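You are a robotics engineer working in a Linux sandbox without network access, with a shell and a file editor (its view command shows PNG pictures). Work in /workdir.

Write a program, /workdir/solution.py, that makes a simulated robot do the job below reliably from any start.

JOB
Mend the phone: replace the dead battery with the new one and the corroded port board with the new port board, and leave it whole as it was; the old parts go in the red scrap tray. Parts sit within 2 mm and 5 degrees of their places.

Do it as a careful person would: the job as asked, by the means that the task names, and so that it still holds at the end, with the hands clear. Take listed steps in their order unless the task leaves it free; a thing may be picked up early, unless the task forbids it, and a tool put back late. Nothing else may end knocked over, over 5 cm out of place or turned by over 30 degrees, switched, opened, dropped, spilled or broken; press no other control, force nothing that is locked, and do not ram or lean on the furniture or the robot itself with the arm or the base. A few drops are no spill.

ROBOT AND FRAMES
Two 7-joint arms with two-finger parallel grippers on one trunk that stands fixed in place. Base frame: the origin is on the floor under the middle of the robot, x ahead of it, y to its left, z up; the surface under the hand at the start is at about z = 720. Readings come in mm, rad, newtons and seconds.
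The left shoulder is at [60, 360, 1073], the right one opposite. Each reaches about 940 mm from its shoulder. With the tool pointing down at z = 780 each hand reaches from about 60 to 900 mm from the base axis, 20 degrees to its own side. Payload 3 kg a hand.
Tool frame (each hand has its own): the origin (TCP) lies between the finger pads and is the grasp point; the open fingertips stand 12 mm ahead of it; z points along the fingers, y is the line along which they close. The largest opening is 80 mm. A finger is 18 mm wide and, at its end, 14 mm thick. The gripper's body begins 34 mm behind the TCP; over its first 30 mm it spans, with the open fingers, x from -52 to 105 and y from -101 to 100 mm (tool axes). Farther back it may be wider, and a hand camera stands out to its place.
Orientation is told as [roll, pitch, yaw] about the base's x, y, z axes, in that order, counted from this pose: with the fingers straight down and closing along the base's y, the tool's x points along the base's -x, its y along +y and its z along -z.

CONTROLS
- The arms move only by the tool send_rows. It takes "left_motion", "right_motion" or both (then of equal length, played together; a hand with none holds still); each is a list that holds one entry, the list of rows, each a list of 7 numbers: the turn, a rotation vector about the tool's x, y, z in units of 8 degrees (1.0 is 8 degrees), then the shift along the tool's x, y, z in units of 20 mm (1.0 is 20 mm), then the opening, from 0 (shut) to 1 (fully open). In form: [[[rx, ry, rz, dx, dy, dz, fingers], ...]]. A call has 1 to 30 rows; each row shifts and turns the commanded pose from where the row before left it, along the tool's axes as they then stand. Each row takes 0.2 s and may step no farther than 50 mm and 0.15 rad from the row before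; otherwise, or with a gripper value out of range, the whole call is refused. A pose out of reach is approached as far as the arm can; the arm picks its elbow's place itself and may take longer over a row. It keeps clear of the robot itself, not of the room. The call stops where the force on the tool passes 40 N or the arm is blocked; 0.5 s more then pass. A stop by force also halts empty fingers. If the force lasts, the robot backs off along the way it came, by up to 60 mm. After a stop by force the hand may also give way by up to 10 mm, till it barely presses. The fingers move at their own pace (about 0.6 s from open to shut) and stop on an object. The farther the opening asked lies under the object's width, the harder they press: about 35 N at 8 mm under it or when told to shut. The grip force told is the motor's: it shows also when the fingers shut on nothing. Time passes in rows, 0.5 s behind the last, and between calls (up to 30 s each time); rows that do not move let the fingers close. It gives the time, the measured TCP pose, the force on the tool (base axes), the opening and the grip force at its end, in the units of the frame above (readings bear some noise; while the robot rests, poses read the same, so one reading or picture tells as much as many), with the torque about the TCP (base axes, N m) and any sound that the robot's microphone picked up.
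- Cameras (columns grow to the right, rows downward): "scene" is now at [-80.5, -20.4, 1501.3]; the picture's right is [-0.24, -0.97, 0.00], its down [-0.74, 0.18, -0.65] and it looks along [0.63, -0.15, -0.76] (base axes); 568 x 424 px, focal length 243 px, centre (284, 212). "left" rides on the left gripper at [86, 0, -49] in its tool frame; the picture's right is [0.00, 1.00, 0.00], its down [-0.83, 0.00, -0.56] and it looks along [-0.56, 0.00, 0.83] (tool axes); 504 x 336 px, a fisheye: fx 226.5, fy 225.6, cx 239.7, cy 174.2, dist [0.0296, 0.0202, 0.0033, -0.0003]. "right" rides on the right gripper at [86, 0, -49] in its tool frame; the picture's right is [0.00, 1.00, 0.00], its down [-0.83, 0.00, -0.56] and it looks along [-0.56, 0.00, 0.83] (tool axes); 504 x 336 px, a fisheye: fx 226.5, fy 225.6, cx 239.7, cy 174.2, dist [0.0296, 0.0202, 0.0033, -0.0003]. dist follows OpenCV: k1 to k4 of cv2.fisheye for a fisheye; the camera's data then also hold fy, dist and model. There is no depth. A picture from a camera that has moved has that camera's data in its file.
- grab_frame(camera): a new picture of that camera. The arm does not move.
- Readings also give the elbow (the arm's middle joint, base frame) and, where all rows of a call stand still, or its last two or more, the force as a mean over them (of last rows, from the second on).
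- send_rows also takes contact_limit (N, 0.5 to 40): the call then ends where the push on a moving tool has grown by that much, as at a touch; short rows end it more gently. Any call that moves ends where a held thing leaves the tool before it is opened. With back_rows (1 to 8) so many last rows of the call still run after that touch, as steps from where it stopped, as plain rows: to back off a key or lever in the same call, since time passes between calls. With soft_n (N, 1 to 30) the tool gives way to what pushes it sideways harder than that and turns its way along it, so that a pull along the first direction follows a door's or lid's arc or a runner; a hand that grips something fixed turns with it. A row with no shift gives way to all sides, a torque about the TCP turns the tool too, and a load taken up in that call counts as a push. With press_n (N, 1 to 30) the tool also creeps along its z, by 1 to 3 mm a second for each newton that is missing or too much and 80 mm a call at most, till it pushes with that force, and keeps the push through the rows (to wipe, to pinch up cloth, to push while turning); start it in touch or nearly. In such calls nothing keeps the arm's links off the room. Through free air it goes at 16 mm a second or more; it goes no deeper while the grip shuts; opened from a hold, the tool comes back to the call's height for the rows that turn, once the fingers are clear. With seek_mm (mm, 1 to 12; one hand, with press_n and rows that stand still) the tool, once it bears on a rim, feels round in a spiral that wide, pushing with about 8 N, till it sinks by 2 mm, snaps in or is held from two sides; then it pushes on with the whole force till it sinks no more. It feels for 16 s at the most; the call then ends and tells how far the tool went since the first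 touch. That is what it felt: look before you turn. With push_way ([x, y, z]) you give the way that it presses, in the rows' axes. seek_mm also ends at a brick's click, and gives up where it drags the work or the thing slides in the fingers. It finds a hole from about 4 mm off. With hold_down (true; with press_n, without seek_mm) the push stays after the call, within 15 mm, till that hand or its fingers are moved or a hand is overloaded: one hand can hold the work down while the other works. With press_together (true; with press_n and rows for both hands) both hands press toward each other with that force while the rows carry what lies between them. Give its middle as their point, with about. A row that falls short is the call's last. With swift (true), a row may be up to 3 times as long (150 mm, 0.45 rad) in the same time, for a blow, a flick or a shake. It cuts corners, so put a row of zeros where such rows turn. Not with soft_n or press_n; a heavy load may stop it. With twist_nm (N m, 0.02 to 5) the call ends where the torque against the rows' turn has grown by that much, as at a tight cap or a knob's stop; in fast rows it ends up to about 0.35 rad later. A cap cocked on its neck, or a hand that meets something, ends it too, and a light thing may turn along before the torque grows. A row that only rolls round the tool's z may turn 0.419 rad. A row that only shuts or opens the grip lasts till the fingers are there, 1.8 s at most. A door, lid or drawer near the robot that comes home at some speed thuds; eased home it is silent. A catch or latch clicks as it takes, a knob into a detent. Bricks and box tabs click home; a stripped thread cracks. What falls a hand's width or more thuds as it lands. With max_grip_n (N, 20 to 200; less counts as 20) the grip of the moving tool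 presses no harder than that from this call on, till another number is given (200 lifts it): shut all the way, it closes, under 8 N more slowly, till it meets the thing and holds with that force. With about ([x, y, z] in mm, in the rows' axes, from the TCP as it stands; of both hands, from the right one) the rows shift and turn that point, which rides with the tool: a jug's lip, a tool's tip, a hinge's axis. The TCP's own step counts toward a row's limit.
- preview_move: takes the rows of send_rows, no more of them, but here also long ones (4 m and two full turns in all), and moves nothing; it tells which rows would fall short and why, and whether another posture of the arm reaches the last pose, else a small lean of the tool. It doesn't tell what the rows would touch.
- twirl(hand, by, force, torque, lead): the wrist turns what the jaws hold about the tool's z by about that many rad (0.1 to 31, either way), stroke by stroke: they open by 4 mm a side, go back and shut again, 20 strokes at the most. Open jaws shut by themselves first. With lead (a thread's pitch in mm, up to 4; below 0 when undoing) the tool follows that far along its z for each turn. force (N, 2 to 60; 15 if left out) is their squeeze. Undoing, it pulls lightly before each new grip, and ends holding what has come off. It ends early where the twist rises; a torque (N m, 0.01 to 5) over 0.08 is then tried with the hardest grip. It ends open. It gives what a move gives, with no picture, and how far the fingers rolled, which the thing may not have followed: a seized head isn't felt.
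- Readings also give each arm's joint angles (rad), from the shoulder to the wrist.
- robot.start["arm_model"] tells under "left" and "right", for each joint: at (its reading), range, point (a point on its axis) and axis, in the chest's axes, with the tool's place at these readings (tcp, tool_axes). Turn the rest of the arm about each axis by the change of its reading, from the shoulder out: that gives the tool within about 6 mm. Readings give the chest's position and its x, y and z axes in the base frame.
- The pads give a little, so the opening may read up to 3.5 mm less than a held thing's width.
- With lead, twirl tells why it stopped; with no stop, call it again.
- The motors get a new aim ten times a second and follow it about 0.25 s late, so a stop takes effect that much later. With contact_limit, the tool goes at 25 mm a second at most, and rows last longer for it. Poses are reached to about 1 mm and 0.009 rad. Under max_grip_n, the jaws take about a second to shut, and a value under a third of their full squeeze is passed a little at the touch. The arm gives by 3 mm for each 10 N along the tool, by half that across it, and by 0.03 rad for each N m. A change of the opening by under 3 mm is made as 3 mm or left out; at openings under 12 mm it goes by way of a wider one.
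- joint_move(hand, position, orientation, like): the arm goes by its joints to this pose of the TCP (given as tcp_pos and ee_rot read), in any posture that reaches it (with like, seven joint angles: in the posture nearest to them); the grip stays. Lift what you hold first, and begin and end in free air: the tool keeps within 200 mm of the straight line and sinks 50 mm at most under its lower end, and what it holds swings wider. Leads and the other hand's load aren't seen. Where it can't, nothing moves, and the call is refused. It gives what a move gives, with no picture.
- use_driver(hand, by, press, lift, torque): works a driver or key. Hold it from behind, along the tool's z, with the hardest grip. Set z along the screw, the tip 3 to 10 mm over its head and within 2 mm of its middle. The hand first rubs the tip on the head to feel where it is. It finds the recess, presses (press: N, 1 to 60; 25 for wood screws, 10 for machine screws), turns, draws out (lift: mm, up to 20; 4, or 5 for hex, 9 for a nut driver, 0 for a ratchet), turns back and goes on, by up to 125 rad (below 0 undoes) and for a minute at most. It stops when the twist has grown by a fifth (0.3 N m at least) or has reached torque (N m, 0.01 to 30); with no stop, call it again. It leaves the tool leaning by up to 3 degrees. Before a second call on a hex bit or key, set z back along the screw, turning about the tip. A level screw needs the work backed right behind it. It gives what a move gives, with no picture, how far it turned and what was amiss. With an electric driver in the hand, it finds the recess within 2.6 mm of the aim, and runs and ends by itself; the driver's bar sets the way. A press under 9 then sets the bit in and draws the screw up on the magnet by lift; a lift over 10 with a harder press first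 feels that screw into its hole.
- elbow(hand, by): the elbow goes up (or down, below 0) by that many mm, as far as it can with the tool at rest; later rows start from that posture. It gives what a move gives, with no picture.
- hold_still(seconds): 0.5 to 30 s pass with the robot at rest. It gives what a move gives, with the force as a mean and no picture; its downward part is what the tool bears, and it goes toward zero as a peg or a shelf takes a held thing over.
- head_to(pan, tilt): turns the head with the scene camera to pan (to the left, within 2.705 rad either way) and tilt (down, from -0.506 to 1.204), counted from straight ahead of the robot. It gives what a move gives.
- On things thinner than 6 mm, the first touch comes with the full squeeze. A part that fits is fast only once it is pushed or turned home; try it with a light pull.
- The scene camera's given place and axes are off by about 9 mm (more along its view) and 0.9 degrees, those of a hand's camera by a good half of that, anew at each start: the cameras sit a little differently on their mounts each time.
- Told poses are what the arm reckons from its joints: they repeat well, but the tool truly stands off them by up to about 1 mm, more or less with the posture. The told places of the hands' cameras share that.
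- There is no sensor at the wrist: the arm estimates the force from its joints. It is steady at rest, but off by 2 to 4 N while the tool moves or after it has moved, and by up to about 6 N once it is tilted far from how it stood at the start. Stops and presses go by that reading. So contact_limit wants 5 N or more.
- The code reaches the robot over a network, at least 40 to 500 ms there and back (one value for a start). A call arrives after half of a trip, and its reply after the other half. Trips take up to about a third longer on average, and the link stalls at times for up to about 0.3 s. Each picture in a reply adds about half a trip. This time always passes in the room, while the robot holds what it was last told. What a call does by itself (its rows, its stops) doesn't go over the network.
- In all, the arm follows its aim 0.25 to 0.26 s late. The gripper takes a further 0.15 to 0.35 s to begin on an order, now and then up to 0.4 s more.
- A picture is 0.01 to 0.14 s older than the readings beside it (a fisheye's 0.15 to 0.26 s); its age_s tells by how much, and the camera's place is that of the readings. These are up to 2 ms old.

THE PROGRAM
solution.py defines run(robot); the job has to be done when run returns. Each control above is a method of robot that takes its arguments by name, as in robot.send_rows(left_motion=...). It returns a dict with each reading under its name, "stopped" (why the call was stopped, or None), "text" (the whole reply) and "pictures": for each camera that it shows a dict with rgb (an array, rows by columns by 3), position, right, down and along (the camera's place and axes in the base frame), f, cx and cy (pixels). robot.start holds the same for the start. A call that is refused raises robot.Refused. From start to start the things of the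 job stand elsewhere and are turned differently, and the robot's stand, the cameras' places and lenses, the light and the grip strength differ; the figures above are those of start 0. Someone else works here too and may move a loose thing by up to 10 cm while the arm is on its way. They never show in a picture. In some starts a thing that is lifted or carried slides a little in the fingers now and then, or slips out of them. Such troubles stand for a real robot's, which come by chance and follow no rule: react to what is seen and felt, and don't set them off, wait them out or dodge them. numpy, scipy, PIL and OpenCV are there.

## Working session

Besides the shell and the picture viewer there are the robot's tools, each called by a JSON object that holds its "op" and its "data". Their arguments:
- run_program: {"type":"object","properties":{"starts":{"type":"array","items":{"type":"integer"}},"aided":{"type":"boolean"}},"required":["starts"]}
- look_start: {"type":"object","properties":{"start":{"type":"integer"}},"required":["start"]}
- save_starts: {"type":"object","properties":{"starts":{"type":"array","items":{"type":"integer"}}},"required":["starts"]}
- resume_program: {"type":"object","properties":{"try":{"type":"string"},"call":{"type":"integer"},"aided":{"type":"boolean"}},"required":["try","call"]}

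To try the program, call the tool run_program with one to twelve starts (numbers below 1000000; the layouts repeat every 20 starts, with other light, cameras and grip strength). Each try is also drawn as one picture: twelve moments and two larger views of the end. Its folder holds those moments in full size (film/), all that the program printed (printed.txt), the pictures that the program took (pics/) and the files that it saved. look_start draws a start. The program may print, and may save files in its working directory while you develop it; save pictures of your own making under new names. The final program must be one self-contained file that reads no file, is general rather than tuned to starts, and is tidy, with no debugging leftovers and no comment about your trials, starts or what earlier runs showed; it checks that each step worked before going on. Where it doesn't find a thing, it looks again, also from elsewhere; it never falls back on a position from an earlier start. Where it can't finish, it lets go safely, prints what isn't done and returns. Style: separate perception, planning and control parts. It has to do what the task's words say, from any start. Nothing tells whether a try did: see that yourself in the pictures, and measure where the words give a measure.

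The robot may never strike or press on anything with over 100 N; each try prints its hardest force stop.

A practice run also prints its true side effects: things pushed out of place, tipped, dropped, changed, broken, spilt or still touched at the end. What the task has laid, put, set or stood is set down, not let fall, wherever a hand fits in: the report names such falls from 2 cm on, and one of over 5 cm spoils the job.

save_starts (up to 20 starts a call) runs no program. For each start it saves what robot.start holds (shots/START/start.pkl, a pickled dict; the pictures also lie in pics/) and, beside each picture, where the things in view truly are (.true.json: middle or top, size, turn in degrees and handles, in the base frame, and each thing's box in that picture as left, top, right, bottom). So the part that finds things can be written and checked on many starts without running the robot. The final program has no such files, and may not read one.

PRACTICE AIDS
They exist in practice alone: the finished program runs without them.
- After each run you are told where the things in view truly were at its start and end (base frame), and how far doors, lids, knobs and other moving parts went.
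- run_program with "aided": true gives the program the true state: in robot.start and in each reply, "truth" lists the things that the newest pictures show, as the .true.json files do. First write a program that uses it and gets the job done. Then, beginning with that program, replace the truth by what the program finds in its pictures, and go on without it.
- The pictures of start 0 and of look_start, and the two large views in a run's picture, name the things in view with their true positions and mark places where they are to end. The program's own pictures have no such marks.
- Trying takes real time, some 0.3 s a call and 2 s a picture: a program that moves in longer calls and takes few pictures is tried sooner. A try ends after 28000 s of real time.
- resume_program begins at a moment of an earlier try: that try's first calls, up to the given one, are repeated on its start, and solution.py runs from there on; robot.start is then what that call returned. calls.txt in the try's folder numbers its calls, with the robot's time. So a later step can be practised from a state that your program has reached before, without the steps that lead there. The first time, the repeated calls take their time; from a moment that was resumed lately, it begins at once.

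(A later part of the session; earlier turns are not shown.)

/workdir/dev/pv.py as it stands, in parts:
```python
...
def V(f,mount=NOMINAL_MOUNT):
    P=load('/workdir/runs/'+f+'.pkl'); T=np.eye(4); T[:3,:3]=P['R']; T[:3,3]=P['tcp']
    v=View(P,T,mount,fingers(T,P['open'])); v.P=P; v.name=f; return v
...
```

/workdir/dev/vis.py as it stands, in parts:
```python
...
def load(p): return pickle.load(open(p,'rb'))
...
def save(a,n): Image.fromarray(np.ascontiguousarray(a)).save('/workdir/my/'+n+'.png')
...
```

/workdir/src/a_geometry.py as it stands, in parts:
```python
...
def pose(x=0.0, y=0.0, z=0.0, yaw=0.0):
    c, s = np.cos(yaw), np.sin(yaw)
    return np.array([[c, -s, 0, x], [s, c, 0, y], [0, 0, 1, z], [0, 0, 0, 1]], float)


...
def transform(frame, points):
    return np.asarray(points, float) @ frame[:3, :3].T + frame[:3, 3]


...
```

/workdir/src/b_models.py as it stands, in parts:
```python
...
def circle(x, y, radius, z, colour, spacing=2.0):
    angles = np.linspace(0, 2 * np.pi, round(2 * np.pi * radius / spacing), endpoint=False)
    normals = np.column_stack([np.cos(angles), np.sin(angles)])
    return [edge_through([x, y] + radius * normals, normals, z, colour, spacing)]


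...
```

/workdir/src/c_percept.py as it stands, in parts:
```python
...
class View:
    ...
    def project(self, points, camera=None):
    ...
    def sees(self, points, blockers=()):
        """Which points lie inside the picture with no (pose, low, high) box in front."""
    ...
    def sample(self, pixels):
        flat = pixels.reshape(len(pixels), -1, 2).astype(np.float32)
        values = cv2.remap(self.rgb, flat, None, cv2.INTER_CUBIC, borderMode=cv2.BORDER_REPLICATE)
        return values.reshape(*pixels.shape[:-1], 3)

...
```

```bash
cd /workdir && cat dev/pv.py dev/g1.py dev/vis.py; cat runs/010_start0/log.txt | head -150
```

```text
import pickle, glob, sys
for f in ('a_geometry','b_models','c_percept'): exec(open('/workdir/src/%s.py'%f).read())
from vis import save, grid, big, load
np.set_printoptions(suppress=True,linewidth=170,precision=2)
def fingers(T,op):
    return [(T,np.array([-11,min(s*(op/2-1),s*(op/2+16)),-12]),np.array([11,max(s*(op/2-1),s*(op/2+16)),13])) for s in (1,-1)]+[(T,np.array([-14,min(s*(op/2),s*(op/2+40)),-40]),np.array([14,max(s*(op/2),s*(op/2+40)),-2])) for s in (1,-1)]
def V(f,mount=NOMINAL_MOUNT):
    P=load('/workdir/runs/'+f+'.pkl'); T=np.eye(4); T[:3,:3]=P['R']; T[:3,3]=P['tcp']
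    v=View(P,T,mount,fingers(T,P['open'])); v.P=P; v.name=f; return v
def desc(T): return np.r_[T[:3,3],np.degrees(Rotation.from_matrix(T[:3,:3]).as_euler('xyz'))].round(2)
def draw(v,items,s=3,pad=15,size=None):
    im=big(np.clip(v.rgb,0,255).astype(np.uint8),s); allp=[]
    for m,T in items:
        M=match_edges(v,m,T,1.5); uv=v.project(transform(T,M.points)); allp.append(uv); ok=(abs(M.misses(v,T))<1)&(M.weights>0)
        for q,o in zip(uv,ok): cv2.circle(im,tuple(np.rint((q+.5)*s-.5).astype(int).tolist()),1,(0,255,0) if o else (255,0,255),-1)
    if size:
        c=np.concatenate(allp); c=(c.max(0)+c.min(0))/2*s if len(c) else np.array([250,170])*s
        im=cv2.getRectSubPix(im,size,tuple(np.rint(c)+.5))
    return im[::-1,::-1]
def peredge(model,obs,usez=True):
    """obs: list of (view,pose). per edge offset and dz"""
    for e in model.edges:
        m=Model('',0,[e],model.screens); rows=[];b=[]
        ring=np.ptp(e.normals[:,0])>1
        for v,T in obs:
            M=match_edges(v,m,T,3)
            if not len(M.points): continue
            d=np.linalg.norm(e.points[None,:,-1,:2]-M.points[:,None,:2],axis=2).argmin(1); N=e.normals[d]; r=M.misses(v,T)
            J=[(EdgeMatches(M.points+dd*.1,M.pixels,M.normals,M.weights).misses(v,T)-r)*10 for dd in [N,np.array([0,0,1.])]+([np.array([1.,0,0]),np.array([0,1.,0])] if ring else [])]
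            k=M.weights>.3; rows.append(np.array(J).T[k]); b.append(r[k])
        if not rows: print('none'); continue
        A=np.concatenate(rows);b=np.concatenate(b)
        o=least_squares(lambda x:np.r_[A@x+b,x[1]*(.3 if usez else 100)],np.zeros(A.shape[1]),loss='soft_l1',f_scale=.3)
        print(e.points[:,-1].mean(0).round(1),'ring' if ring else e.normals[0,:2].round(),'off,dz',o.x.round(2),'n',len(b),'res %.2f -> %.2f'%(np.median(abs(b)),np.median(abs(o.fun))))
from pv import *
vs=[V('009_start0/cl%d'%i) for i in range(12)]
import time; t=time.time()
mount,s=fit_mount(vs,CLOSED_PHONE,pose(610,-18,720.1,np.pi),NOMINAL_MOUNT); print(time.time()-t)
print(desc(inverse(NOMINAL_MOUNT)@mount),mount[:3,3],desc(s.pose),s.score); np.save('m0.npy',mount)
peredge(CLOSED_PHONE,[(v,s.pose) for v in vs])
for v in vs: f=fit([v],CLOSED_PHONE,s.pose,UPRIGHT); print(desc(inverse(s.pose)@f.pose),round(f.score,2))
save(grid([draw(v,[(CLOSED_PHONE,s.pose)],2,size=(600,500)) for v in (vs[0],vs[3],vs[11])],3),'a')
import numpy as np, cv2, pickle
from PIL import Image
def load(p): return pickle.load(open(p,'rb'))
def project(P,X):
    X=np.asarray(X,float)-P['position']
    x=X@P['right'];y=X@P['down'];z=X@P['along']
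    if P.get('model')=='fisheye':
        r=np.hypot(x,y)+1e-12; th=np.arctan2(r,z); k=P['dist']; t2=th*th
        td=th*(1+t2*(k[0]+t2*(k[1]+t2*(k[2]+t2*k[3]))))
        return np.stack([P['cx']+P['f']*td*x/r,P['cy']+P['fy']*td*y/r],-1)
    return np.stack([P['cx']+P['f']*x/z,P['cy']+P['f']*y/z],-1)
def ray(P,uv):
    uv=np.asarray(uv,float)
    x=(uv[...,0]-P['cx'])/P['f'];y=(uv[...,1]-P['cy'])/P.get('fy',P['f'])
    if P.get('model')=='fisheye':
        td=np.hypot(x,y)+1e-12; th=td.copy(); k=P['dist']
        for i in range(20):
            t2=th*th; th=td/(1+t2*(k[0]+t2*(k[1]+t2*(k[2]+t2*k[3]))))
        v=np.stack([np.sin(th)*x/td,np.sin(th)*y/td,np.cos(th)],-1)
    else:
        v=np.stack([x,y,np.ones_like(x)],-1); v/=np.linalg.norm(v,axis=-1,keepdims=True)
    return v@np.array([P['right'],P['down'],P['along']])
def onplane(P,uv,z):
    r=ray(P,uv); return P['position']+r*((z-P['position'][2])/r[...,2])[...,None]
def warp(P,o,ex,ey,w,h,s):
    u,v=np.meshgrid((np.arange(int(w*s))+.5)/s-w/2,(np.arange(int(h*s))+.5)/s-h/2)
    X=np.array(o,float)+u[...,None]*np.array(ex,float)+v[...,None]*np.array(ey,float)
    uv=project(P,X).astype(np.float32)
    return cv2.remap(P['rgb'],uv[...,0],uv[...,1],cv2.INTER_CUBIC)
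def save(a,n): Image.fromarray(np.ascontiguousarray(a)).save('/workdir/my/'+n+'.png')
def big(a,s=2): return cv2.resize(a,None,fx=s,fy=s,interpolation=cv2.INTER_CUBIC)
def grid(ims,c):
    ims=list(ims)
    while len(ims)%c: ims.append(np.zeros_like(ims[0]))
    return np.vstack([np.hstack(ims[i:i+c]) for i in range(0,len(ims),c)])
1 t3 l n10 [ 389.7  359.3 1049.6] [ 0.1 -0.1  0. ] o80.0 g0 F[0.8 0.8 1. ]   
2 t7 r n18 [609.7 -17.3 953. ] [-0.2  0.1 90.1] o80.0 g0 F[-0.3  1.4  0.1]   
3 t10 r n11 [ 451.5 -167.1  799.9] [  0.   -0.2 125.1] o80.0 g0 F[1.  0.3 0.2]   
4 t11 r n2 [ 451.8 -166.4  767. ] [  0.   -0.2 125.1] o80.0 g0 F[1.5 1.2 0.6]   
5 pic right nb
6 t12 r n2 [ 451.8 -166.7  800.1] [  0.   -0.1 125. ] o80.0 g0 F[ 0.4  1.8 -0.8]   
7 t13 r n2 [ 425.9 -130.8  800.1] [  0.   -0.1 125. ] o80.0 g0 F[1.  0.6 1.1]   
8 t14 r n1 [ 426.1 -129.6  787.6] [  0.   -0.1 125.1] o80.0 g0 F[0.2 0.4 1.2]   
9 pic right nb
10 t15 r n1 [ 425.9 -130.2  800.5] [  0.   -0.1 125.1] o80.0 g0 F[0.3 1.  0. ]   
11 t19 r n18 [ 436.  -177.7  799.8] [  -0.1    0.2 -145.3] o80.0 g0 F[-0.1  1.  -0.8]   
12 t20 r n1 [ 434.8 -178.2  777.4] [  -0.1    0.1 -144.8] o80.0 g0 F[0.1 1.2 0.2]   
13 pic right nb
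14 t21 r n1 [ 435.2 -178.3  799.9] [  -0.1    0.2 -144.8] o80.0 g0 F[-0.1  0.7 -0.7]   
15 t23 r n8 [ 440.4 -210.1  800.3] [   0.1   -0.1 -105. ] o80.0 g0 F[-1.1  0.9 -0.2]   
16 t24 r n1 [ 439.7 -210.1  787.4] [   0.1   -0.1 -105.1] o80.0 g0 F[-0.1 -0.2 -0.4]   
17 pic right nb
18 t25 r n1 [ 440.  -210.1  799.4] [   0.1   -0.1 -105.2] o80.0 g0 F[ 0.2  0.1 -0.2]   
19 t32 r n30 [ 450.3 -171.4  800.2] [ 0.  -0.2 84.9] o80.0 g0 F[ 0.4 -0.2  0. ]   
20 t34 r n8 [ 451.8 -166.8  800.1] [ 0.1 -0.2 64.8] o80.0 g0 F[0.8 0.1 0.3]   
21 t36 r n2 [ 451.9 -166.7  772.5] [ 0.1 -0.2 64.8] o80.0 g0 F[ 0.9  0.3 -0.3]   
22 pic right nb
23 t37 r n2 [ 451.7 -167.   800.3] [ 0.1 -0.3 64.8] o80.0 g0 F[ 0.3  1.8 -1.4]   
24 t41 r n16 [ 480.9 -174.2  800.3] [  0.1  -0.2 -15.2] o80.0 g0 F[-2.   0.9  0.1]   
25 t42 r n1 [ 480.7 -174.1  782. ] [  0.1  -0.1 -15.1] o80.0 g0 F[-0.7  1.   1. ]   
26 pic right nb
27 t43 r n1 [ 480.7 -174.6  799.5] [  0.1  -0.2 -15.1] o80.0 g0 F[ 0.4  1.4 -0.2]   
28 t45 r n8 [ 492.4 -147.2  800.2] [-0.1  0.  24.9] o80.0 g0 F[-0.5  0.6 -0.4]   
29 t46 r n1 [ 493.  -147.5  787.9] [-0.1  0.  24.9] o80.0 g0 F[0.1 0.1 0.4]   
30 pic right nb
31 t47 r n1 [ 492.5 -148.   799.6] [-0.1  0.  24.9] o80.0 g0 F[ 0.2  1.2 -1.5]   
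32 t51 r n17 [410.4 -92.3 799.8] [ -0.1   0.  110. ] o80.0 g0 F[ 1.1  0.1 -0.7]   
33 t52 r n2 [410.9 -91.9 766.8] [ -0.1   0.  109.9] o80.0 g0 F[0.  1.6 0.3]   
34 pic right np
35 t53 r n2 [410.9 -92.3 799.8] [ -0.1   0.  109.9] o80.0 g0 F[-0.6  0.5 -1. ]   
36 t54 r n2 [395.2 -49.9 799.7] [ -0.1   0.1 109.9] o80.0 g0 F[-0.5 -0.1  0.6]   
37 t55 r n1 [394.8 -49.6 786.8] [ -0.1   0.  109.9] o80.0 g0 F[-1.3  0.   1.7]   
38 pic right np
39 t56 r n1 [395.  -49.7 800.5] [ -0.1   0.  109.9] o80.0 g0 F[ 0.6 -0.2 -0.7]   
40 t60 r n18 [391.7 -98.6 799.8] [   0.2    0.2 -159.9] o80.0 g0 F[ 0.8  1.5 -0.1]   
41 t61 r n1 [391.9 -98.2 777.1] [   0.2    0.1 -160. ] o80.0 g0 F[0.9 1.1 1.3]   
42 pic right np
43 t62 r n1 [391.7 -98.5 799.9] [   0.2    0.2 -160. ] o80.0 g0 F[ 2.   1.2 -1.8]   
44 t65 r n8 [ 387.6 -130.7  800.1] [   0.3   -0.1 -119.7] o80.0 g0 F[0.4 1.2 0.5]   
45 t65 r n1 [ 387.9 -130.2  786.8] [   0.3   -0.1 -119.9] o80.0 g0 F[0.2 1.2 0.6]   
46 pic right np
47 t66 r n1 [ 388.2 -130.9  799.5] [   0.3   -0.1 -119.9] o80.0 g0 F[ 0.4  0.5 -1.1]   
48 t73 r n30 [408.3 -95.5 800. ] [ 0.1 -0.2 69.9] o80.0 g0 F[ 1.2 -1.   0.5]   
49 t75 r n8 [410.6 -92.2 800. ] [ 0.1  0.  50.1] o80.0 g0 F[-0.3  0.2  0.1]   
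50 t76 r n2 [410.9 -92.2 772.3] [ 0.1  0.  50.2] o80.0 g0 F[0.1 0.4 0.8]   
51 pic right np
52 t78 r n2 [410.6 -92.2 800.2] [ 0.1  0.  50.1] o80.0 g0 F[ 1.2  0.9 -0.7]   
53 t82 r n16 [ 436.5 -106.1  799.9] [  0.   -0.1 -30. ] o80.0 g0 F[ 0.3  0.8 -0.3]   
54 t82 r n1 [ 436.8 -106.9  782.4] [  0.   -0.1 -30. ] o80.0 g0 F[0.2 1.1 0.6]   
55 pic right np
56 t84 r n1 [ 436.7 -107.1  800.1] [  0.   -0.1 -30. ] o80.0 g0 F[ 0.8  0.  -1. ]   
57 t86 r n8 [454.9 -83.8 800.3] [ 0.1 -0.3 10.1] o80.0 g0 F[0.1 0.7 0. ]   
58 t87 r n1 [455.2 -84.  787.2] [ 0.2 -0.2 10. ] o80.0 g0 F[ 0.2  0.1 -0.1]   
59 pic right np
60 t88 r n1 [454.6 -84.5 799.9] [ 0.1 -0.3 10. ] o80.0 g0 F[ 1.   0.5 -0.7]   
61 t92 r n16 [609.8 -17.7 800.7] [-0.1  0.  90. ] o70.0 g0 F[-0.4  1.   0.1]   
62 t93 r n4 [610.  -17.6 776.7] [-0.1  0.  90. ] o70.0 g0 F[-0.1  0.1  0.3]   
63 t94 r n1 [609.1 -17.1 776.3] [-0.1  0.  90. ] o70.0 g0 F[0.4 0.  0.2]   
64 t96 r n8 [609.  -17.  769.1] [-0.1  0.  90. ] o70.0 g0 F[ 0.4 -0.4 -0.5] CL  
65 t98 r n4 [608.9 -17.  769.3] [ 0.  0. 90.] o59.5 g20 F[ 0.4 -0.4 -0.5]   
66 pic right take
67 t100 r n4 [609.1 -17.9 781.4] [ 0.  0. 90.] o59.5 g21 F[ 0.6 -0.3 -2.7]  pop 
68 pic right take
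69 t102 r n9 [734.9  10.5 780.8] [ 0.  0. 90.] o59.5 g21 F[-0.1  0.4 -0.8]   
70 t105 r n7 [735.3  10.3 741.1] [ 0.  0. 90.] o59.5 g21 F[1.1 0.3 0. ]   
71 t106 r n1 [734.5  10.7 741.3] [ 0.  0. 90.] o59.5 g20 F[ 0.5  0.7 -0.3]   
72 pic right put
73 t110 r n19 [735.1  10.8 734.9] [ 0.  0. 90.] o59.5 g21 F[1.  0.3 1.3] CL  in row 16 (right hand): changed by as much as was asked; the c
74 pic right put
75 t112 r n3 [735.   10.8 734.9] [ 0.  0. 90.] o69.5 g0 F[1.1 0.4 0.9]   
76 t113 r n6 [735.   10.4 790. ] [ 0.  0. 90.] o69.5 g0 F[ 0.2  1.2 -2.4]   
77 pic right put
78 t116 r n6 [609.4 -17.7 799.9] [-0.2  0.  90. ] o79.4 g0 F[ 2.   0.3 -0.6]   
79 t116 r n1 [609.4 -17.4 796.8] [ 0.  0. 90.] o79.4 g0 F[1.2 0.6 0.4]   
80 pic right open1
81 t118 r n1 [609.4 -17.9 799.8] [ 0.  0. 90.] o79.4 g0 F[1.2 0.2 0.3]   
82 t118 r n2 [609.5  26.9 816.5] [ 0.   0.1 89.9] o79.4 g0 F[ 0.7 -0.3 -0.1]   
83 t119 r n1 [609.3  27.2 816.6] [ 0.  0. 90.] o79.4 g0 F[ 0.2 -0.1  0.1]   
84 pic right open1
85 t120 r n1 [609.3  27.2 816.5] [ 0.  0. 90.] o79.4 g0 F[ 0.1 -0.2  0.1]   
86 t125 r n18 [589.8 -17.6 806.8] [  0.    0.2 180. ] o79.4 g0 F[ 0.6  1.2 -0.4]   
87 t126 r n1 [589.8 -17.4 806.8] [  0.    0.2 179.9] o79.4 g0 F[ 0.7  1.3 -0.4]   
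88 pic right open1
89 t127 r n1 [589.8 -17.4 806.8] [  0.    0.2 179.9] o79.4 g0 F[ 0.7  1.4 -0.4]   
90 t129 r n8 [574.9 -46.5 816.5] [   0.2    0.  -140.1] o79.4 g0 F[ 1.3  1.1 -1. ]   
91 t130 r n1 [574.8 -46.3 816.4] [   0.2    0.  -140. ] o79.4 g0 F[ 1.3  1.2 -1.1]   
92 pic right open1
93 t131 r n1 [574.8 -46.3 816.4] [   0.2    0.  -140. ] o79.4 g0 F[ 1.2  1.2 -1.1]   
94 t138 r n30 [605.4 -20.3 803.7] [-0.2 -0.1 49.9] o79.4 g0 F[ 0.6  0.6 -0.7]   
95 t140 r n8 [609.3 -16.9 801.8] [-0.1 -0.1 30.1] o79.4 g0 F[ 0.7 -0.3  0.5]   
96 t141 r n1 [609.3 -17.1 801.7] [-0.1 -0.1 30.1] o79.4 g0 F[ 0.6 -0.2  0.6]   
97 pic right open1
98 t142 r n1 [609.3 -17.1 801.8] [-0.1 -0.1 30.1] o79.4 g0 F[ 0.7 -0.2  0.7]   
99 t146 r n16 [628.6 -40.3 811.9] [  0.2   0.1 -50.1] o79.4 g0 F[ 0.2  1.7 -0.9]   
100 t147 r n1 [628.6 -40.1 812. ] [  0.2   0.1 -50. ] o79.4 g0 F[ 0.2  1.7 -0.9]   
101 pic right open1
102 t148 r n1 [628.6 -40.1 812. ] [  0.2   0.1 -50. ] o79.4 g0 F[ 0.1  1.8 -0.9]   
103 t150 r n8 [654.3 -25.1 816.7] [ -0.2   0.  -10.2] o79.4 g0 F[ 0.8  0.1 -0.1]   
104 t151 r n1 [654.3 -25.  816.8] [ -0.2   0.  -10.3] o79.4 g0 F[ 0.8  0.1 -0.1]   
105 pic right open1
106 t152 r n1 [654.3 -25.1 816.8] [ -0.2   0.  -10.3] o79.4 g0 F[ 0.8  0.  -0.1]   
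107 t157 r n20 [609.8 -12.  799.6] [-0.3  0.2 89.9] o61.4 g0 F[ 0.4  1.3 -0.2]   
108 t158 r n4 [609.8 -11.7 776.6] [-0.3  0.2 89.9] o61.4 g0 F[-0.2  1.2  0.4]   
109 t159 r n1 [608.7 -11.5 776.4] [-0.3  0.2 89.9] o61.4 g0 F[-0.4  1.3  0.3]   
110 t160 r n1 [609.7 -11.6 776.7] [-0.3  0.2 89.9] o61.4 g0 F[-0.6  1.5 -0.4]   
111 t161 r n1 [609.7 -11.6 776.6] [-0.3  0.2 89.9] o61.4 g0 F[-0.6  1.5 -0.4]   
112 t162 r n1 [609.7 -11.5 776.6] [-0.3  0.2 89.9] o61.4 g0 F[-0.7  1.5 -0.3]   
113 t162 r n1 [608.7 -11.4 776.8] [-0.3  0.2 89.9] o61.4 g0 F[-0.1  1.4 -0.6]   
114 t163 r n1 [608.7 -11.4 776.8] [-0.3  0.2 89.9] o61.4 g0 F[-0.1  1.3 -0.6]   
115 t164 r n1 [608.7 -11.4 776.8] [-0.3  0.2 89.9] o61.4 g0 F[-0.1  1.3 -0.7]   
116 t165 r n1 [609.8 -11.6 775.7] [-0.3  0.2 89.9] o61.4 g0 F[-0.2  1.2 -1. ]   
117 t167 r n7 [610.  -11.6 769.4] [-0.3  0.2 89.9] o61.4 g0 F[-0.4  1.6 -0.8] CL  
118 t169 r n4 [609.5 -11.6 769.3] [-0.2  0.2 89.9] o52.4 g21 F[ 0.1  1.5 -0.9]  pop 
119 pic right take
120 t171 r n4 [609.2 -11.5 781.1] [-0.2  0.2 89.9] o52.4 g20 F[ 0.4  1.6 -0.7]   
121 pic right take
122 t174 r n10 [ 621.2 -160.4  780.6] [-0.2  0.2 89.9] o52.4 g20 F[0.1 1.3 0.6]   
123 t176 r n7 [ 621.6 -160.1  740.7] [-0.2  0.2 89.9] o52.4 g20 F[ 2.   1.  -0.3]   
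124 t177 r n1 [ 620.3 -160.2  740.8] [-0.2  0.2 89.9] o52.4 g20 F[ 1.9  0.9 -0.4]   
125 pic right put
126 t181 r n19 [ 619.9 -160.4  733.7] [-0.2  0.2 89.9] o52.4 g20 F[1.3 1.8 0.4] CL  in row 16 (right hand): changed by as much as was asked; the c
127 pic right put
128 t183 r n3 [ 619.9 -160.4  733.7] [-0.2  0.2 89.9] o62.4 g0 F[1.1 1.8 0.5]   
129 t184 r n6 [ 619.8 -160.1  789.4] [-0.2  0.2 89.9] o62.4 g0 F[-0.1 -0.4 -0.6]   
130 pic right put
131 t187 r n8 [609.1  32.2 800.4] [-0.2  0.3 89.9] o62.4 g0 F[ 0.5  0.7 -0.2]   
132 t188 r n4 [609.7  31.3 776.8] [-0.2  0.2 89.9] o62.4 g0 F[0.5 0.2 1.3]   
133 t189 r n1 [609.8  31.3 776.1] [-0.2  0.2 89.9] o62.4 g0 F[ 0.3 -0.2  1. ]   
134 t190 r n1 [608.7  31.7 776.3] [-0.2  0.2 89.9] o62.4 g0 F[0.5 0.1 0.9]   
135 t191 r n1 [608.8  31.6 777.4] [-0.2  0.2 89.9] o62.4 g0 F[ 0.3 -0.1  0.4]   
136 t192 r n1 [608.8  31.4 776.2] [-0.2  0.2 89.9] o62.4 g0 F[0.5 0.1 0.5]   
137 t193 r n1 [609.6  31.3 776.2] [-0.2  0.2 89.9] o62.4 g0 F[0.8 0.6 0. ]   
138 t195 r n8 [609.5  31.6 769.2] [-0.2  0.2 89.9] o62.4 g0 F[ 1.5  0.8 -0.1] CL  
139 t197 r n4 [609.3  31.6 769.3] [-0.2  0.2 89.9] o52.4 g20 F[1.4 0.9 0.1]   
140 pic right take
141 t199 r n4 [609.6  31.5 780.7] [-0.2  0.2 89.9] o52.4 g21 F[ 0.7  0.5 -1.8]  pop 
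142 pic right take
143 t201 r n8 [485.4  25.  780.6] [-0.2  0.2 89.9] o52.4 g20 F[1.  0.6 0.4]   
144 t203 r n7 [485.6  25.6 740.8] [-0.2  0.2 89.9] o52.4 g21 F[-0.1  0.6 -0.2]   
145 t204 r n1 [485.4  24.2 740.8] [-0.2  0.2 89.9] o52.4 g20 F[ 0.2  0.6 -0.7]   
146 t205 r n1 [485.7  25.7 741. ] [-0.2  0.2 89.9] o52.4 g20 F[-0.1  0.3 -0.7]   
147 t206 r n1 [484.7  24.8 739.8] [-0.2  0.2 89.9] o52.4 g20 F[ 0.3  0.3 -0.8]   
148 t207 r n1 [484.8  25.  741. ] [-0.2  0.2 89.9] o52.4 g20 F[ 0.1  0.5 -1.2]   
149 pic right put
150 t210 r n20 [485.1  25.1 733.6] [-0.2  0.2 89.9] o52.4 g20 F[ 0.1 -0.1  0.7] CL  in row 15 (right hand): changed by as much as was asked; the c
```

View /workdir/start0/pics/000_scene.png

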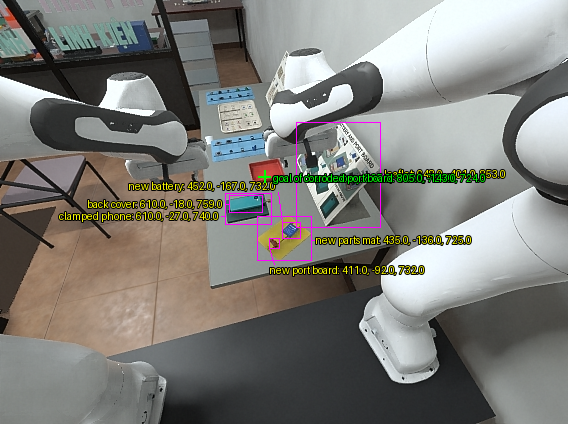

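```bash
cd /workdir && ls runs/010_start0 | tr '\n' ' '; grep pic runs/010_start0/log.txt | awk '{printf "%s:%s ",$1,$4}'; echo; ls shots/0 shots/0/pics; python3 -c "
import pickle
s=pickle.load(open('shots/0/start.pkl','rb'))
print(s.keys()); print(s['arm_model'])
print({k:(v if k!='rgb' else v.shape) for k,v in s['pictures']['scene'].items()})
"; cat shots/0/pics/*scene*.true.json | head -c 3000
```

```text
calls.txt film film.png log.txt p005.pkl p009.pkl p013.pkl p017.pkl p022.pkl p026.pkl p030.pkl p034.pkl p038.pkl p042.pkl p046.pkl p051.pkl p055.pkl p059.pkl p066.pkl p068.pkl p072.pkl p074.pkl p077.pkl p080.pkl p084.pkl p088.pkl p092.pkl p097.pkl p101.pkl p105.pkl p119.pkl p121.pkl p125.pkl p127.pkl p130.pkl p140.pkl p142.pkl p149.pkl p151.pkl p154.pkl p157.pkl p161.pkl p165.pkl p169.pkl p174.pkl p178.pkl p182.pkl p186.pkl p190.pkl p194.pkl p198.pkl p203.pkl p207.pkl p211.pkl p217.pkl p219.pkl p224.pkl p226.pkl p229.pkl p234.pkl p236.pkl p239.pkl p241.pkl p244.pkl p247.pkl p251.pkl p255.pkl p259.pkl p264.pkl p268.pkl p272.pkl p278.pkl p280.pkl p284.pkl p286.pkl p289.pkl p295.pkl p297.pkl p304.pkl p306.pkl p309.pkl p312.pkl p316.pkl p320.pkl p324.pkl p329.pkl p333.pkl p337.pkl p343.pkl p345.pkl p353.pkl p355.pkl p358.pkl p371.pkl p376.pkl p378.pkl p382.pkl p384.pkl p387.pkl p406.pkl p413.pkl p415.pkl p419.pkl p421.pkl p424.pkl p445.pkl pics printed.txt solution.py 5:nb 9:nb 13:nb 17:nb 22:nb 26:nb 30:nb 34:np 38:np 42:np 46:np 51:np 55:np 59:np 66:take 68:take 72:put 74:put 77:put 80:open1 84:open1 88:open1 92:open1 97:open1 101:open1 105:open1 119:take 121:take 125:put 127:put 130:put 140:take 142:take 149:put 151:put 154:put 157:spk 161:spk 165:spk 169:spk 174:spk 178:spk 182:spk 186:open2 190:open2 194:open2 198:open2 203:open2 207:open2 211:open2 217:take 219:take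 224:put 226:put 229:put 234:take 236:take 239:put 241:put 244:put 247:open3 251:open3 255:open3 259:open3 264:open3 268:open3 272:open3 278:take 280:take 284:put 286:put 289:put 295:take 297:take 304:put 306:put 309:put 312:open4 316:open4 320:open4 324:open4 329:open4 333:open4 337:open4 343:take 345:take 353:put 355:put 358:put 371:put 376:take 378:take 382:put 384:put 387:put 406:put 413:take 415:take 419:put 421:put 424:put 445:put 
shots/0:
pics
start.pkl

shots/0/pics:
000_left.json
000_left.png
000_left.true.json
000_right.json
000_right.png
000_right.true.json
000_scene.json
000_scene.png
000_scene.true.json
dict_keys(['stopped', 'text', 't', 'left_tcp_pos', 'left_ee_rot', 'left_ft_force', 'left_ft_torque', 'left_opening', 'left_gripper_force', 'left_joint angles', 'left_elbow', 'right_tcp_pos', 'right_ee_rot', 'right_ft_force', 'right_ft_torque', 'right_opening', 'right_gripper_force', 'right_joint angles', 'right_elbow', 'chest position', 'chest axes', 'head pan, tilt', 'pictures', 'arm_model'])
{'left': {'at': [0.33807, -0.10908, 0.08884, 2.33473, 0.011, 0.9156, 0.41905], 'range': [[-2.86234, 2.86234], [-1.72788, 1.72788], [-2.86234, 2.86234], [0.10472, 3.03687], [-2.86234, 2.86234], [-0.57596, 3.12414], [-3.64774, 2.07694]], 'point': [[60.0, 360.0, 0.0], [60.0, 360.0, 0.0], [27.5, 371.4, 314.1], [102.2, 337.4, 323.1], [425.8, 192.2, 154.5], [425.8, 192.2, 154.5], [506.2, 156.4, 47.5]], 'axis': [[0.0, 0.0, -1.0], [0.3316, 0.9434, 0.0], [0.1028, -0.0361, -0.9941], [0.4136, 0.9104, 0.0097], [-0.7244, 0.3226, 0.6093], [0.4075, 0.9132, 0.001], [-0.0004, -0.0009, 1.0]], 'slides': [False, False, False, False, False, False, False], 'tcp': [506.3, 156.5, -52.5], 'tool_axes': [[-1.0, 0.0007, -0.0004], [0.0007, 1.0, 0.0009], [0.0004, 0.0009, -1.0]]}, 'right': {'at': [0.196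, -0.26616, 0.16127, 2.45062, 0.05027, 0.95574, 0.32079], 'range': [[-2.86234, 2.86234], [-1.72788, 1.72788], [-2.86234, 2.86234], [0.10472, 3.03687], [-2.86234, 2.86234], [-0.57596, 3.12414], [-3.64774, 2.07694]], 'point': [[60.0, -360.0, 0.0], [60.0, -360.0, 0.0], [-21.5, -376.2, 304.9], [53.0, -347.9, 326.3], [394.1, -229.7, 171.6], [394.1, -229.7, 171.6], [477.4, -202.0, 64.4]], 'axis': [[0.0, 0.0, 1.0], [-0.1948, 0.9808, 0.0], [-0.2579, -0.0512, 0.9648], [-0.3442, 0.9379, -0.0422], [0.7741, 0.2581, -0.578], [-0.317, 0.9484, -0.0012], [-0.0009, -0.0015, -1.0]], 'slides': [False, False, False, False, False, False, False], 'tcp': [477.3, -202.1, -35.6], 'tool_axes': [[-1.0, -0.0018, 0.0009], [-0.0018, 1.0, -0.0015], [-0.0009, -0.0015, -1.0]]}}
{'position': array([ -80.5,  -20.4, 1501.3]), 'right': array([-0.2376, -0.9714,  0.    ]), 'down': array([-0.7367,  0.1802, -0.6518]), 'along': array([ 0.6331, -0.1549, -0.7584]), 'f': 243.0, 'cx': 284.0, 'cy': 212.0, 'age_s': 0.106, 'rgb': (424, 568, 3)}
{"time_s": 0.0, "things": [{"name": "new port board", "centre": [411.0, -92.0, 732.0], "size": [44.0, 19.0, 3.0], "yaw": -160.0, "tilt": 0, "foot_top_z": [730.0, 733.0], "box": [269, 238, 279, 248]}, {"name": "new battery", "centre": [452.0, -167.0, 732.0], "size": [44.0, 58.0, 5.0], "yaw": -145.0, "tilt": 0, "foot_top_z": [730.0, 735.0], "box": [282, 222, 300, 238]}, {"name": "back cover", "centre": [610.0, -18.0, 759.0], "size": [60.0, 126.0, 9.0], "yaw": -180.0, "tilt": 0, "foot_top_z": [755.0, 764.0], "box": [229, 195, 262, 212]}, {"name": "red scrap tray", "top": [805.0, -143.0, 724.0], "size": [124.0, 144.0], "yaw": -180.0}, {"name": "new parts mat", "centre": [435.0, -136.0, 725.0], "size": [130.0, 170.0, 10.0], "yaw": -151.0, "tilt": 0, "foot_top_z": [720.0, 730.0], "box":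 [257, 216, 311, 260]}, {"name": "leaflet", "centre": [648.0, -401.0, 853.0], "size": [420.0, 193.0, 265.0], "yaw": -180.0, "tilt": 0, "foot_top_z": [720.0, 985.0], "box": [296, 122, 380, 227]}, {"name": "clamped phone", "centre": [610.0, -27.0, 740.0], "size": [120.0, 188.0, 40.0], "yaw": -180.0, "tilt": 0, "foot_top_z": [720.0, 760.0], "box": [225, 193, 271, 224]}]}
```

```bash
cd /workdir/dev && python3 g1.py
```

```text
0.6420695781707764
[ 4.28 -1.05 -4.73 -0.02 -0.17  0.83] [ 89.52   4.28 -52.32] [ 609.04  -17.52  720.1     0.      0.   -179.9 ] 0.969077306733167
[ -0.  -84.   15.3] [ 0. -1.] off,dz [-0.51  0.75] n 128 res 0.30 -> 0.20
[59.  -0.  15.3] [1. 0.] off,dz [ 0.05 -0.27] n 292 res 0.20 -> 0.16
[ 0.  84.  15.3] [0. 1.] off,dz [-0.13  0.38] n 137 res 0.21 -> 0.14
[-59.    0.   15.3] [-1.  0.] off,dz [ 0.01 -0.4 ] n 276 res 0.26 -> 0.20
[  0.  -61.4  43.6] [ 0. -1.] off,dz [0.01 0.25] n 130 res 0.23 -> 0.24
[28.4 -0.  43.6] [ 1. -0.] off,dz [ 0.11 -0.44] n 332 res 0.31 -> 0.36
[ 0.  61.4 43.6] [0. 1.] off,dz [ 0.22 -0.18] n 121 res 0.24 -> 0.22
[-28.4   0.   43.6] [-1. -0.] off,dz [-0.01 -0.13] n 328 res 0.26 -> 0.24
[-14.2  38.4  43.8] [ 0. -1.] off,dz [0.09 0.09] n 48 res 0.18 -> 0.13
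[-5.8 46.8 43.8] [ 1. -0.] off,dz [-0.2  -0.29] n 44 res 0.34 -> 0.19
[-14.2  55.2  43.8] [0. 1.] off,dz [-0.04  0.14] n 44 res 0.16 -> 0.15
[-22.7  46.8  43.8] [-1. -0.] off,dz [ 0.26 -0.3 ] n 44 res 0.35 -> 0.14
[ 0.3 50.3 43.8] ring off,dz [-0.07 -0.18 -0.22  0.01] n 77 res 0.30 -> 0.19
[ 0.15 -0.15 -0.    0.    0.    0.02] 0.98
[-0.1  -0.2   0.08  0.    0.   -0.11] 0.97
[0.03 0.   0.11 0.   0.   0.16] 0.98
[-0.09  0.08 -0.01  0.    0.    0.05] 0.95
[ 0.03 -0.01 -0.06  0.    0.    0.04] 1.0
[ 0.14  0.12  0.22  0.    0.   -0.06] 0.98
[ 0.33 -0.09  0.19  0.    0.    0.01] 1.0
[-0.16  0.12 -0.16  0.    0.   -0.03] 0.97
[-0.29  0.37  0.15  0.    0.    0.1 ] 1.0
[-0.12 -0.05 -0.33  0.    0.   -0.1 ] 1.0
[ 0.04 -0.42 -0.32  0.    0.    0.01] 0.99
[ 0.21  0.05 -0.39  0.    0.    0.13] 0.99
```

```bash
cd /workdir/dev && cat > g2.py <<'E'
from pv import *
m=np.load('m0.npy')
def VS(ns): return [V('010_start0/p%03d'%n,m) for n in ns]
G={'nb':[5,9,13,17,22,26,30],'np':[34,38,42,46,51,55,59],'open1':[80,84,88,92,97,101,105],'spk':[157,161,165,169,174,178,182],'open2':[186,190,194,198,203,207,211],'open3':[247,251,255,259,264,268,272],'open4':[312,316,320,324,329,333,337]}
PH=pose(609.1,-17.4,720.1,np.radians(180.3))
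def ortho(vs,T,z,w,l,s=8):
    u,v_=np.meshgrid((np.arange(int(w*s))+.5)/s-w/2,l/2-(np.arange(int(l*s))+.5)/s)
    X=transform(T,np.dstack([u,v_,np.full_like(u,z)]))
    out=[]
    for v in vs:
        im=v.sample(v.project(X)); im[~v.sees(X)]=np.nan; out.append(im)
    return out
def ticks(im,w,l,s,step=5):
    im=np.ascontiguousarray(np.clip(np.nan_to_num(im),0,255).astype(np.uint8))
    for x in np.arange(-200,200,step):
        for y in np.arange(-200,200,step):
            if abs(x)<w/2 and abs(y)<l/2: cv2.circle(im,(int((x+w/2)*s),int((l/2-y)*s)),2 if x==0 or y==0 else 1,(255,0,255),-1)
    return im
if __name__=='__main__':
    ims=[]
    for k,z in (('open1',41.5),('open2',39),('open3',36),('open4',39)):
        ims.append(ticks(np.nanmedian(ortho(VS(G[k]),PH,z,70,140,6),axis=0),70,140,6,10))
    save(np.hstack(ims),'a')
E
python3 g2.py 2>&1 | tail -3
```

```text
(no output)
```

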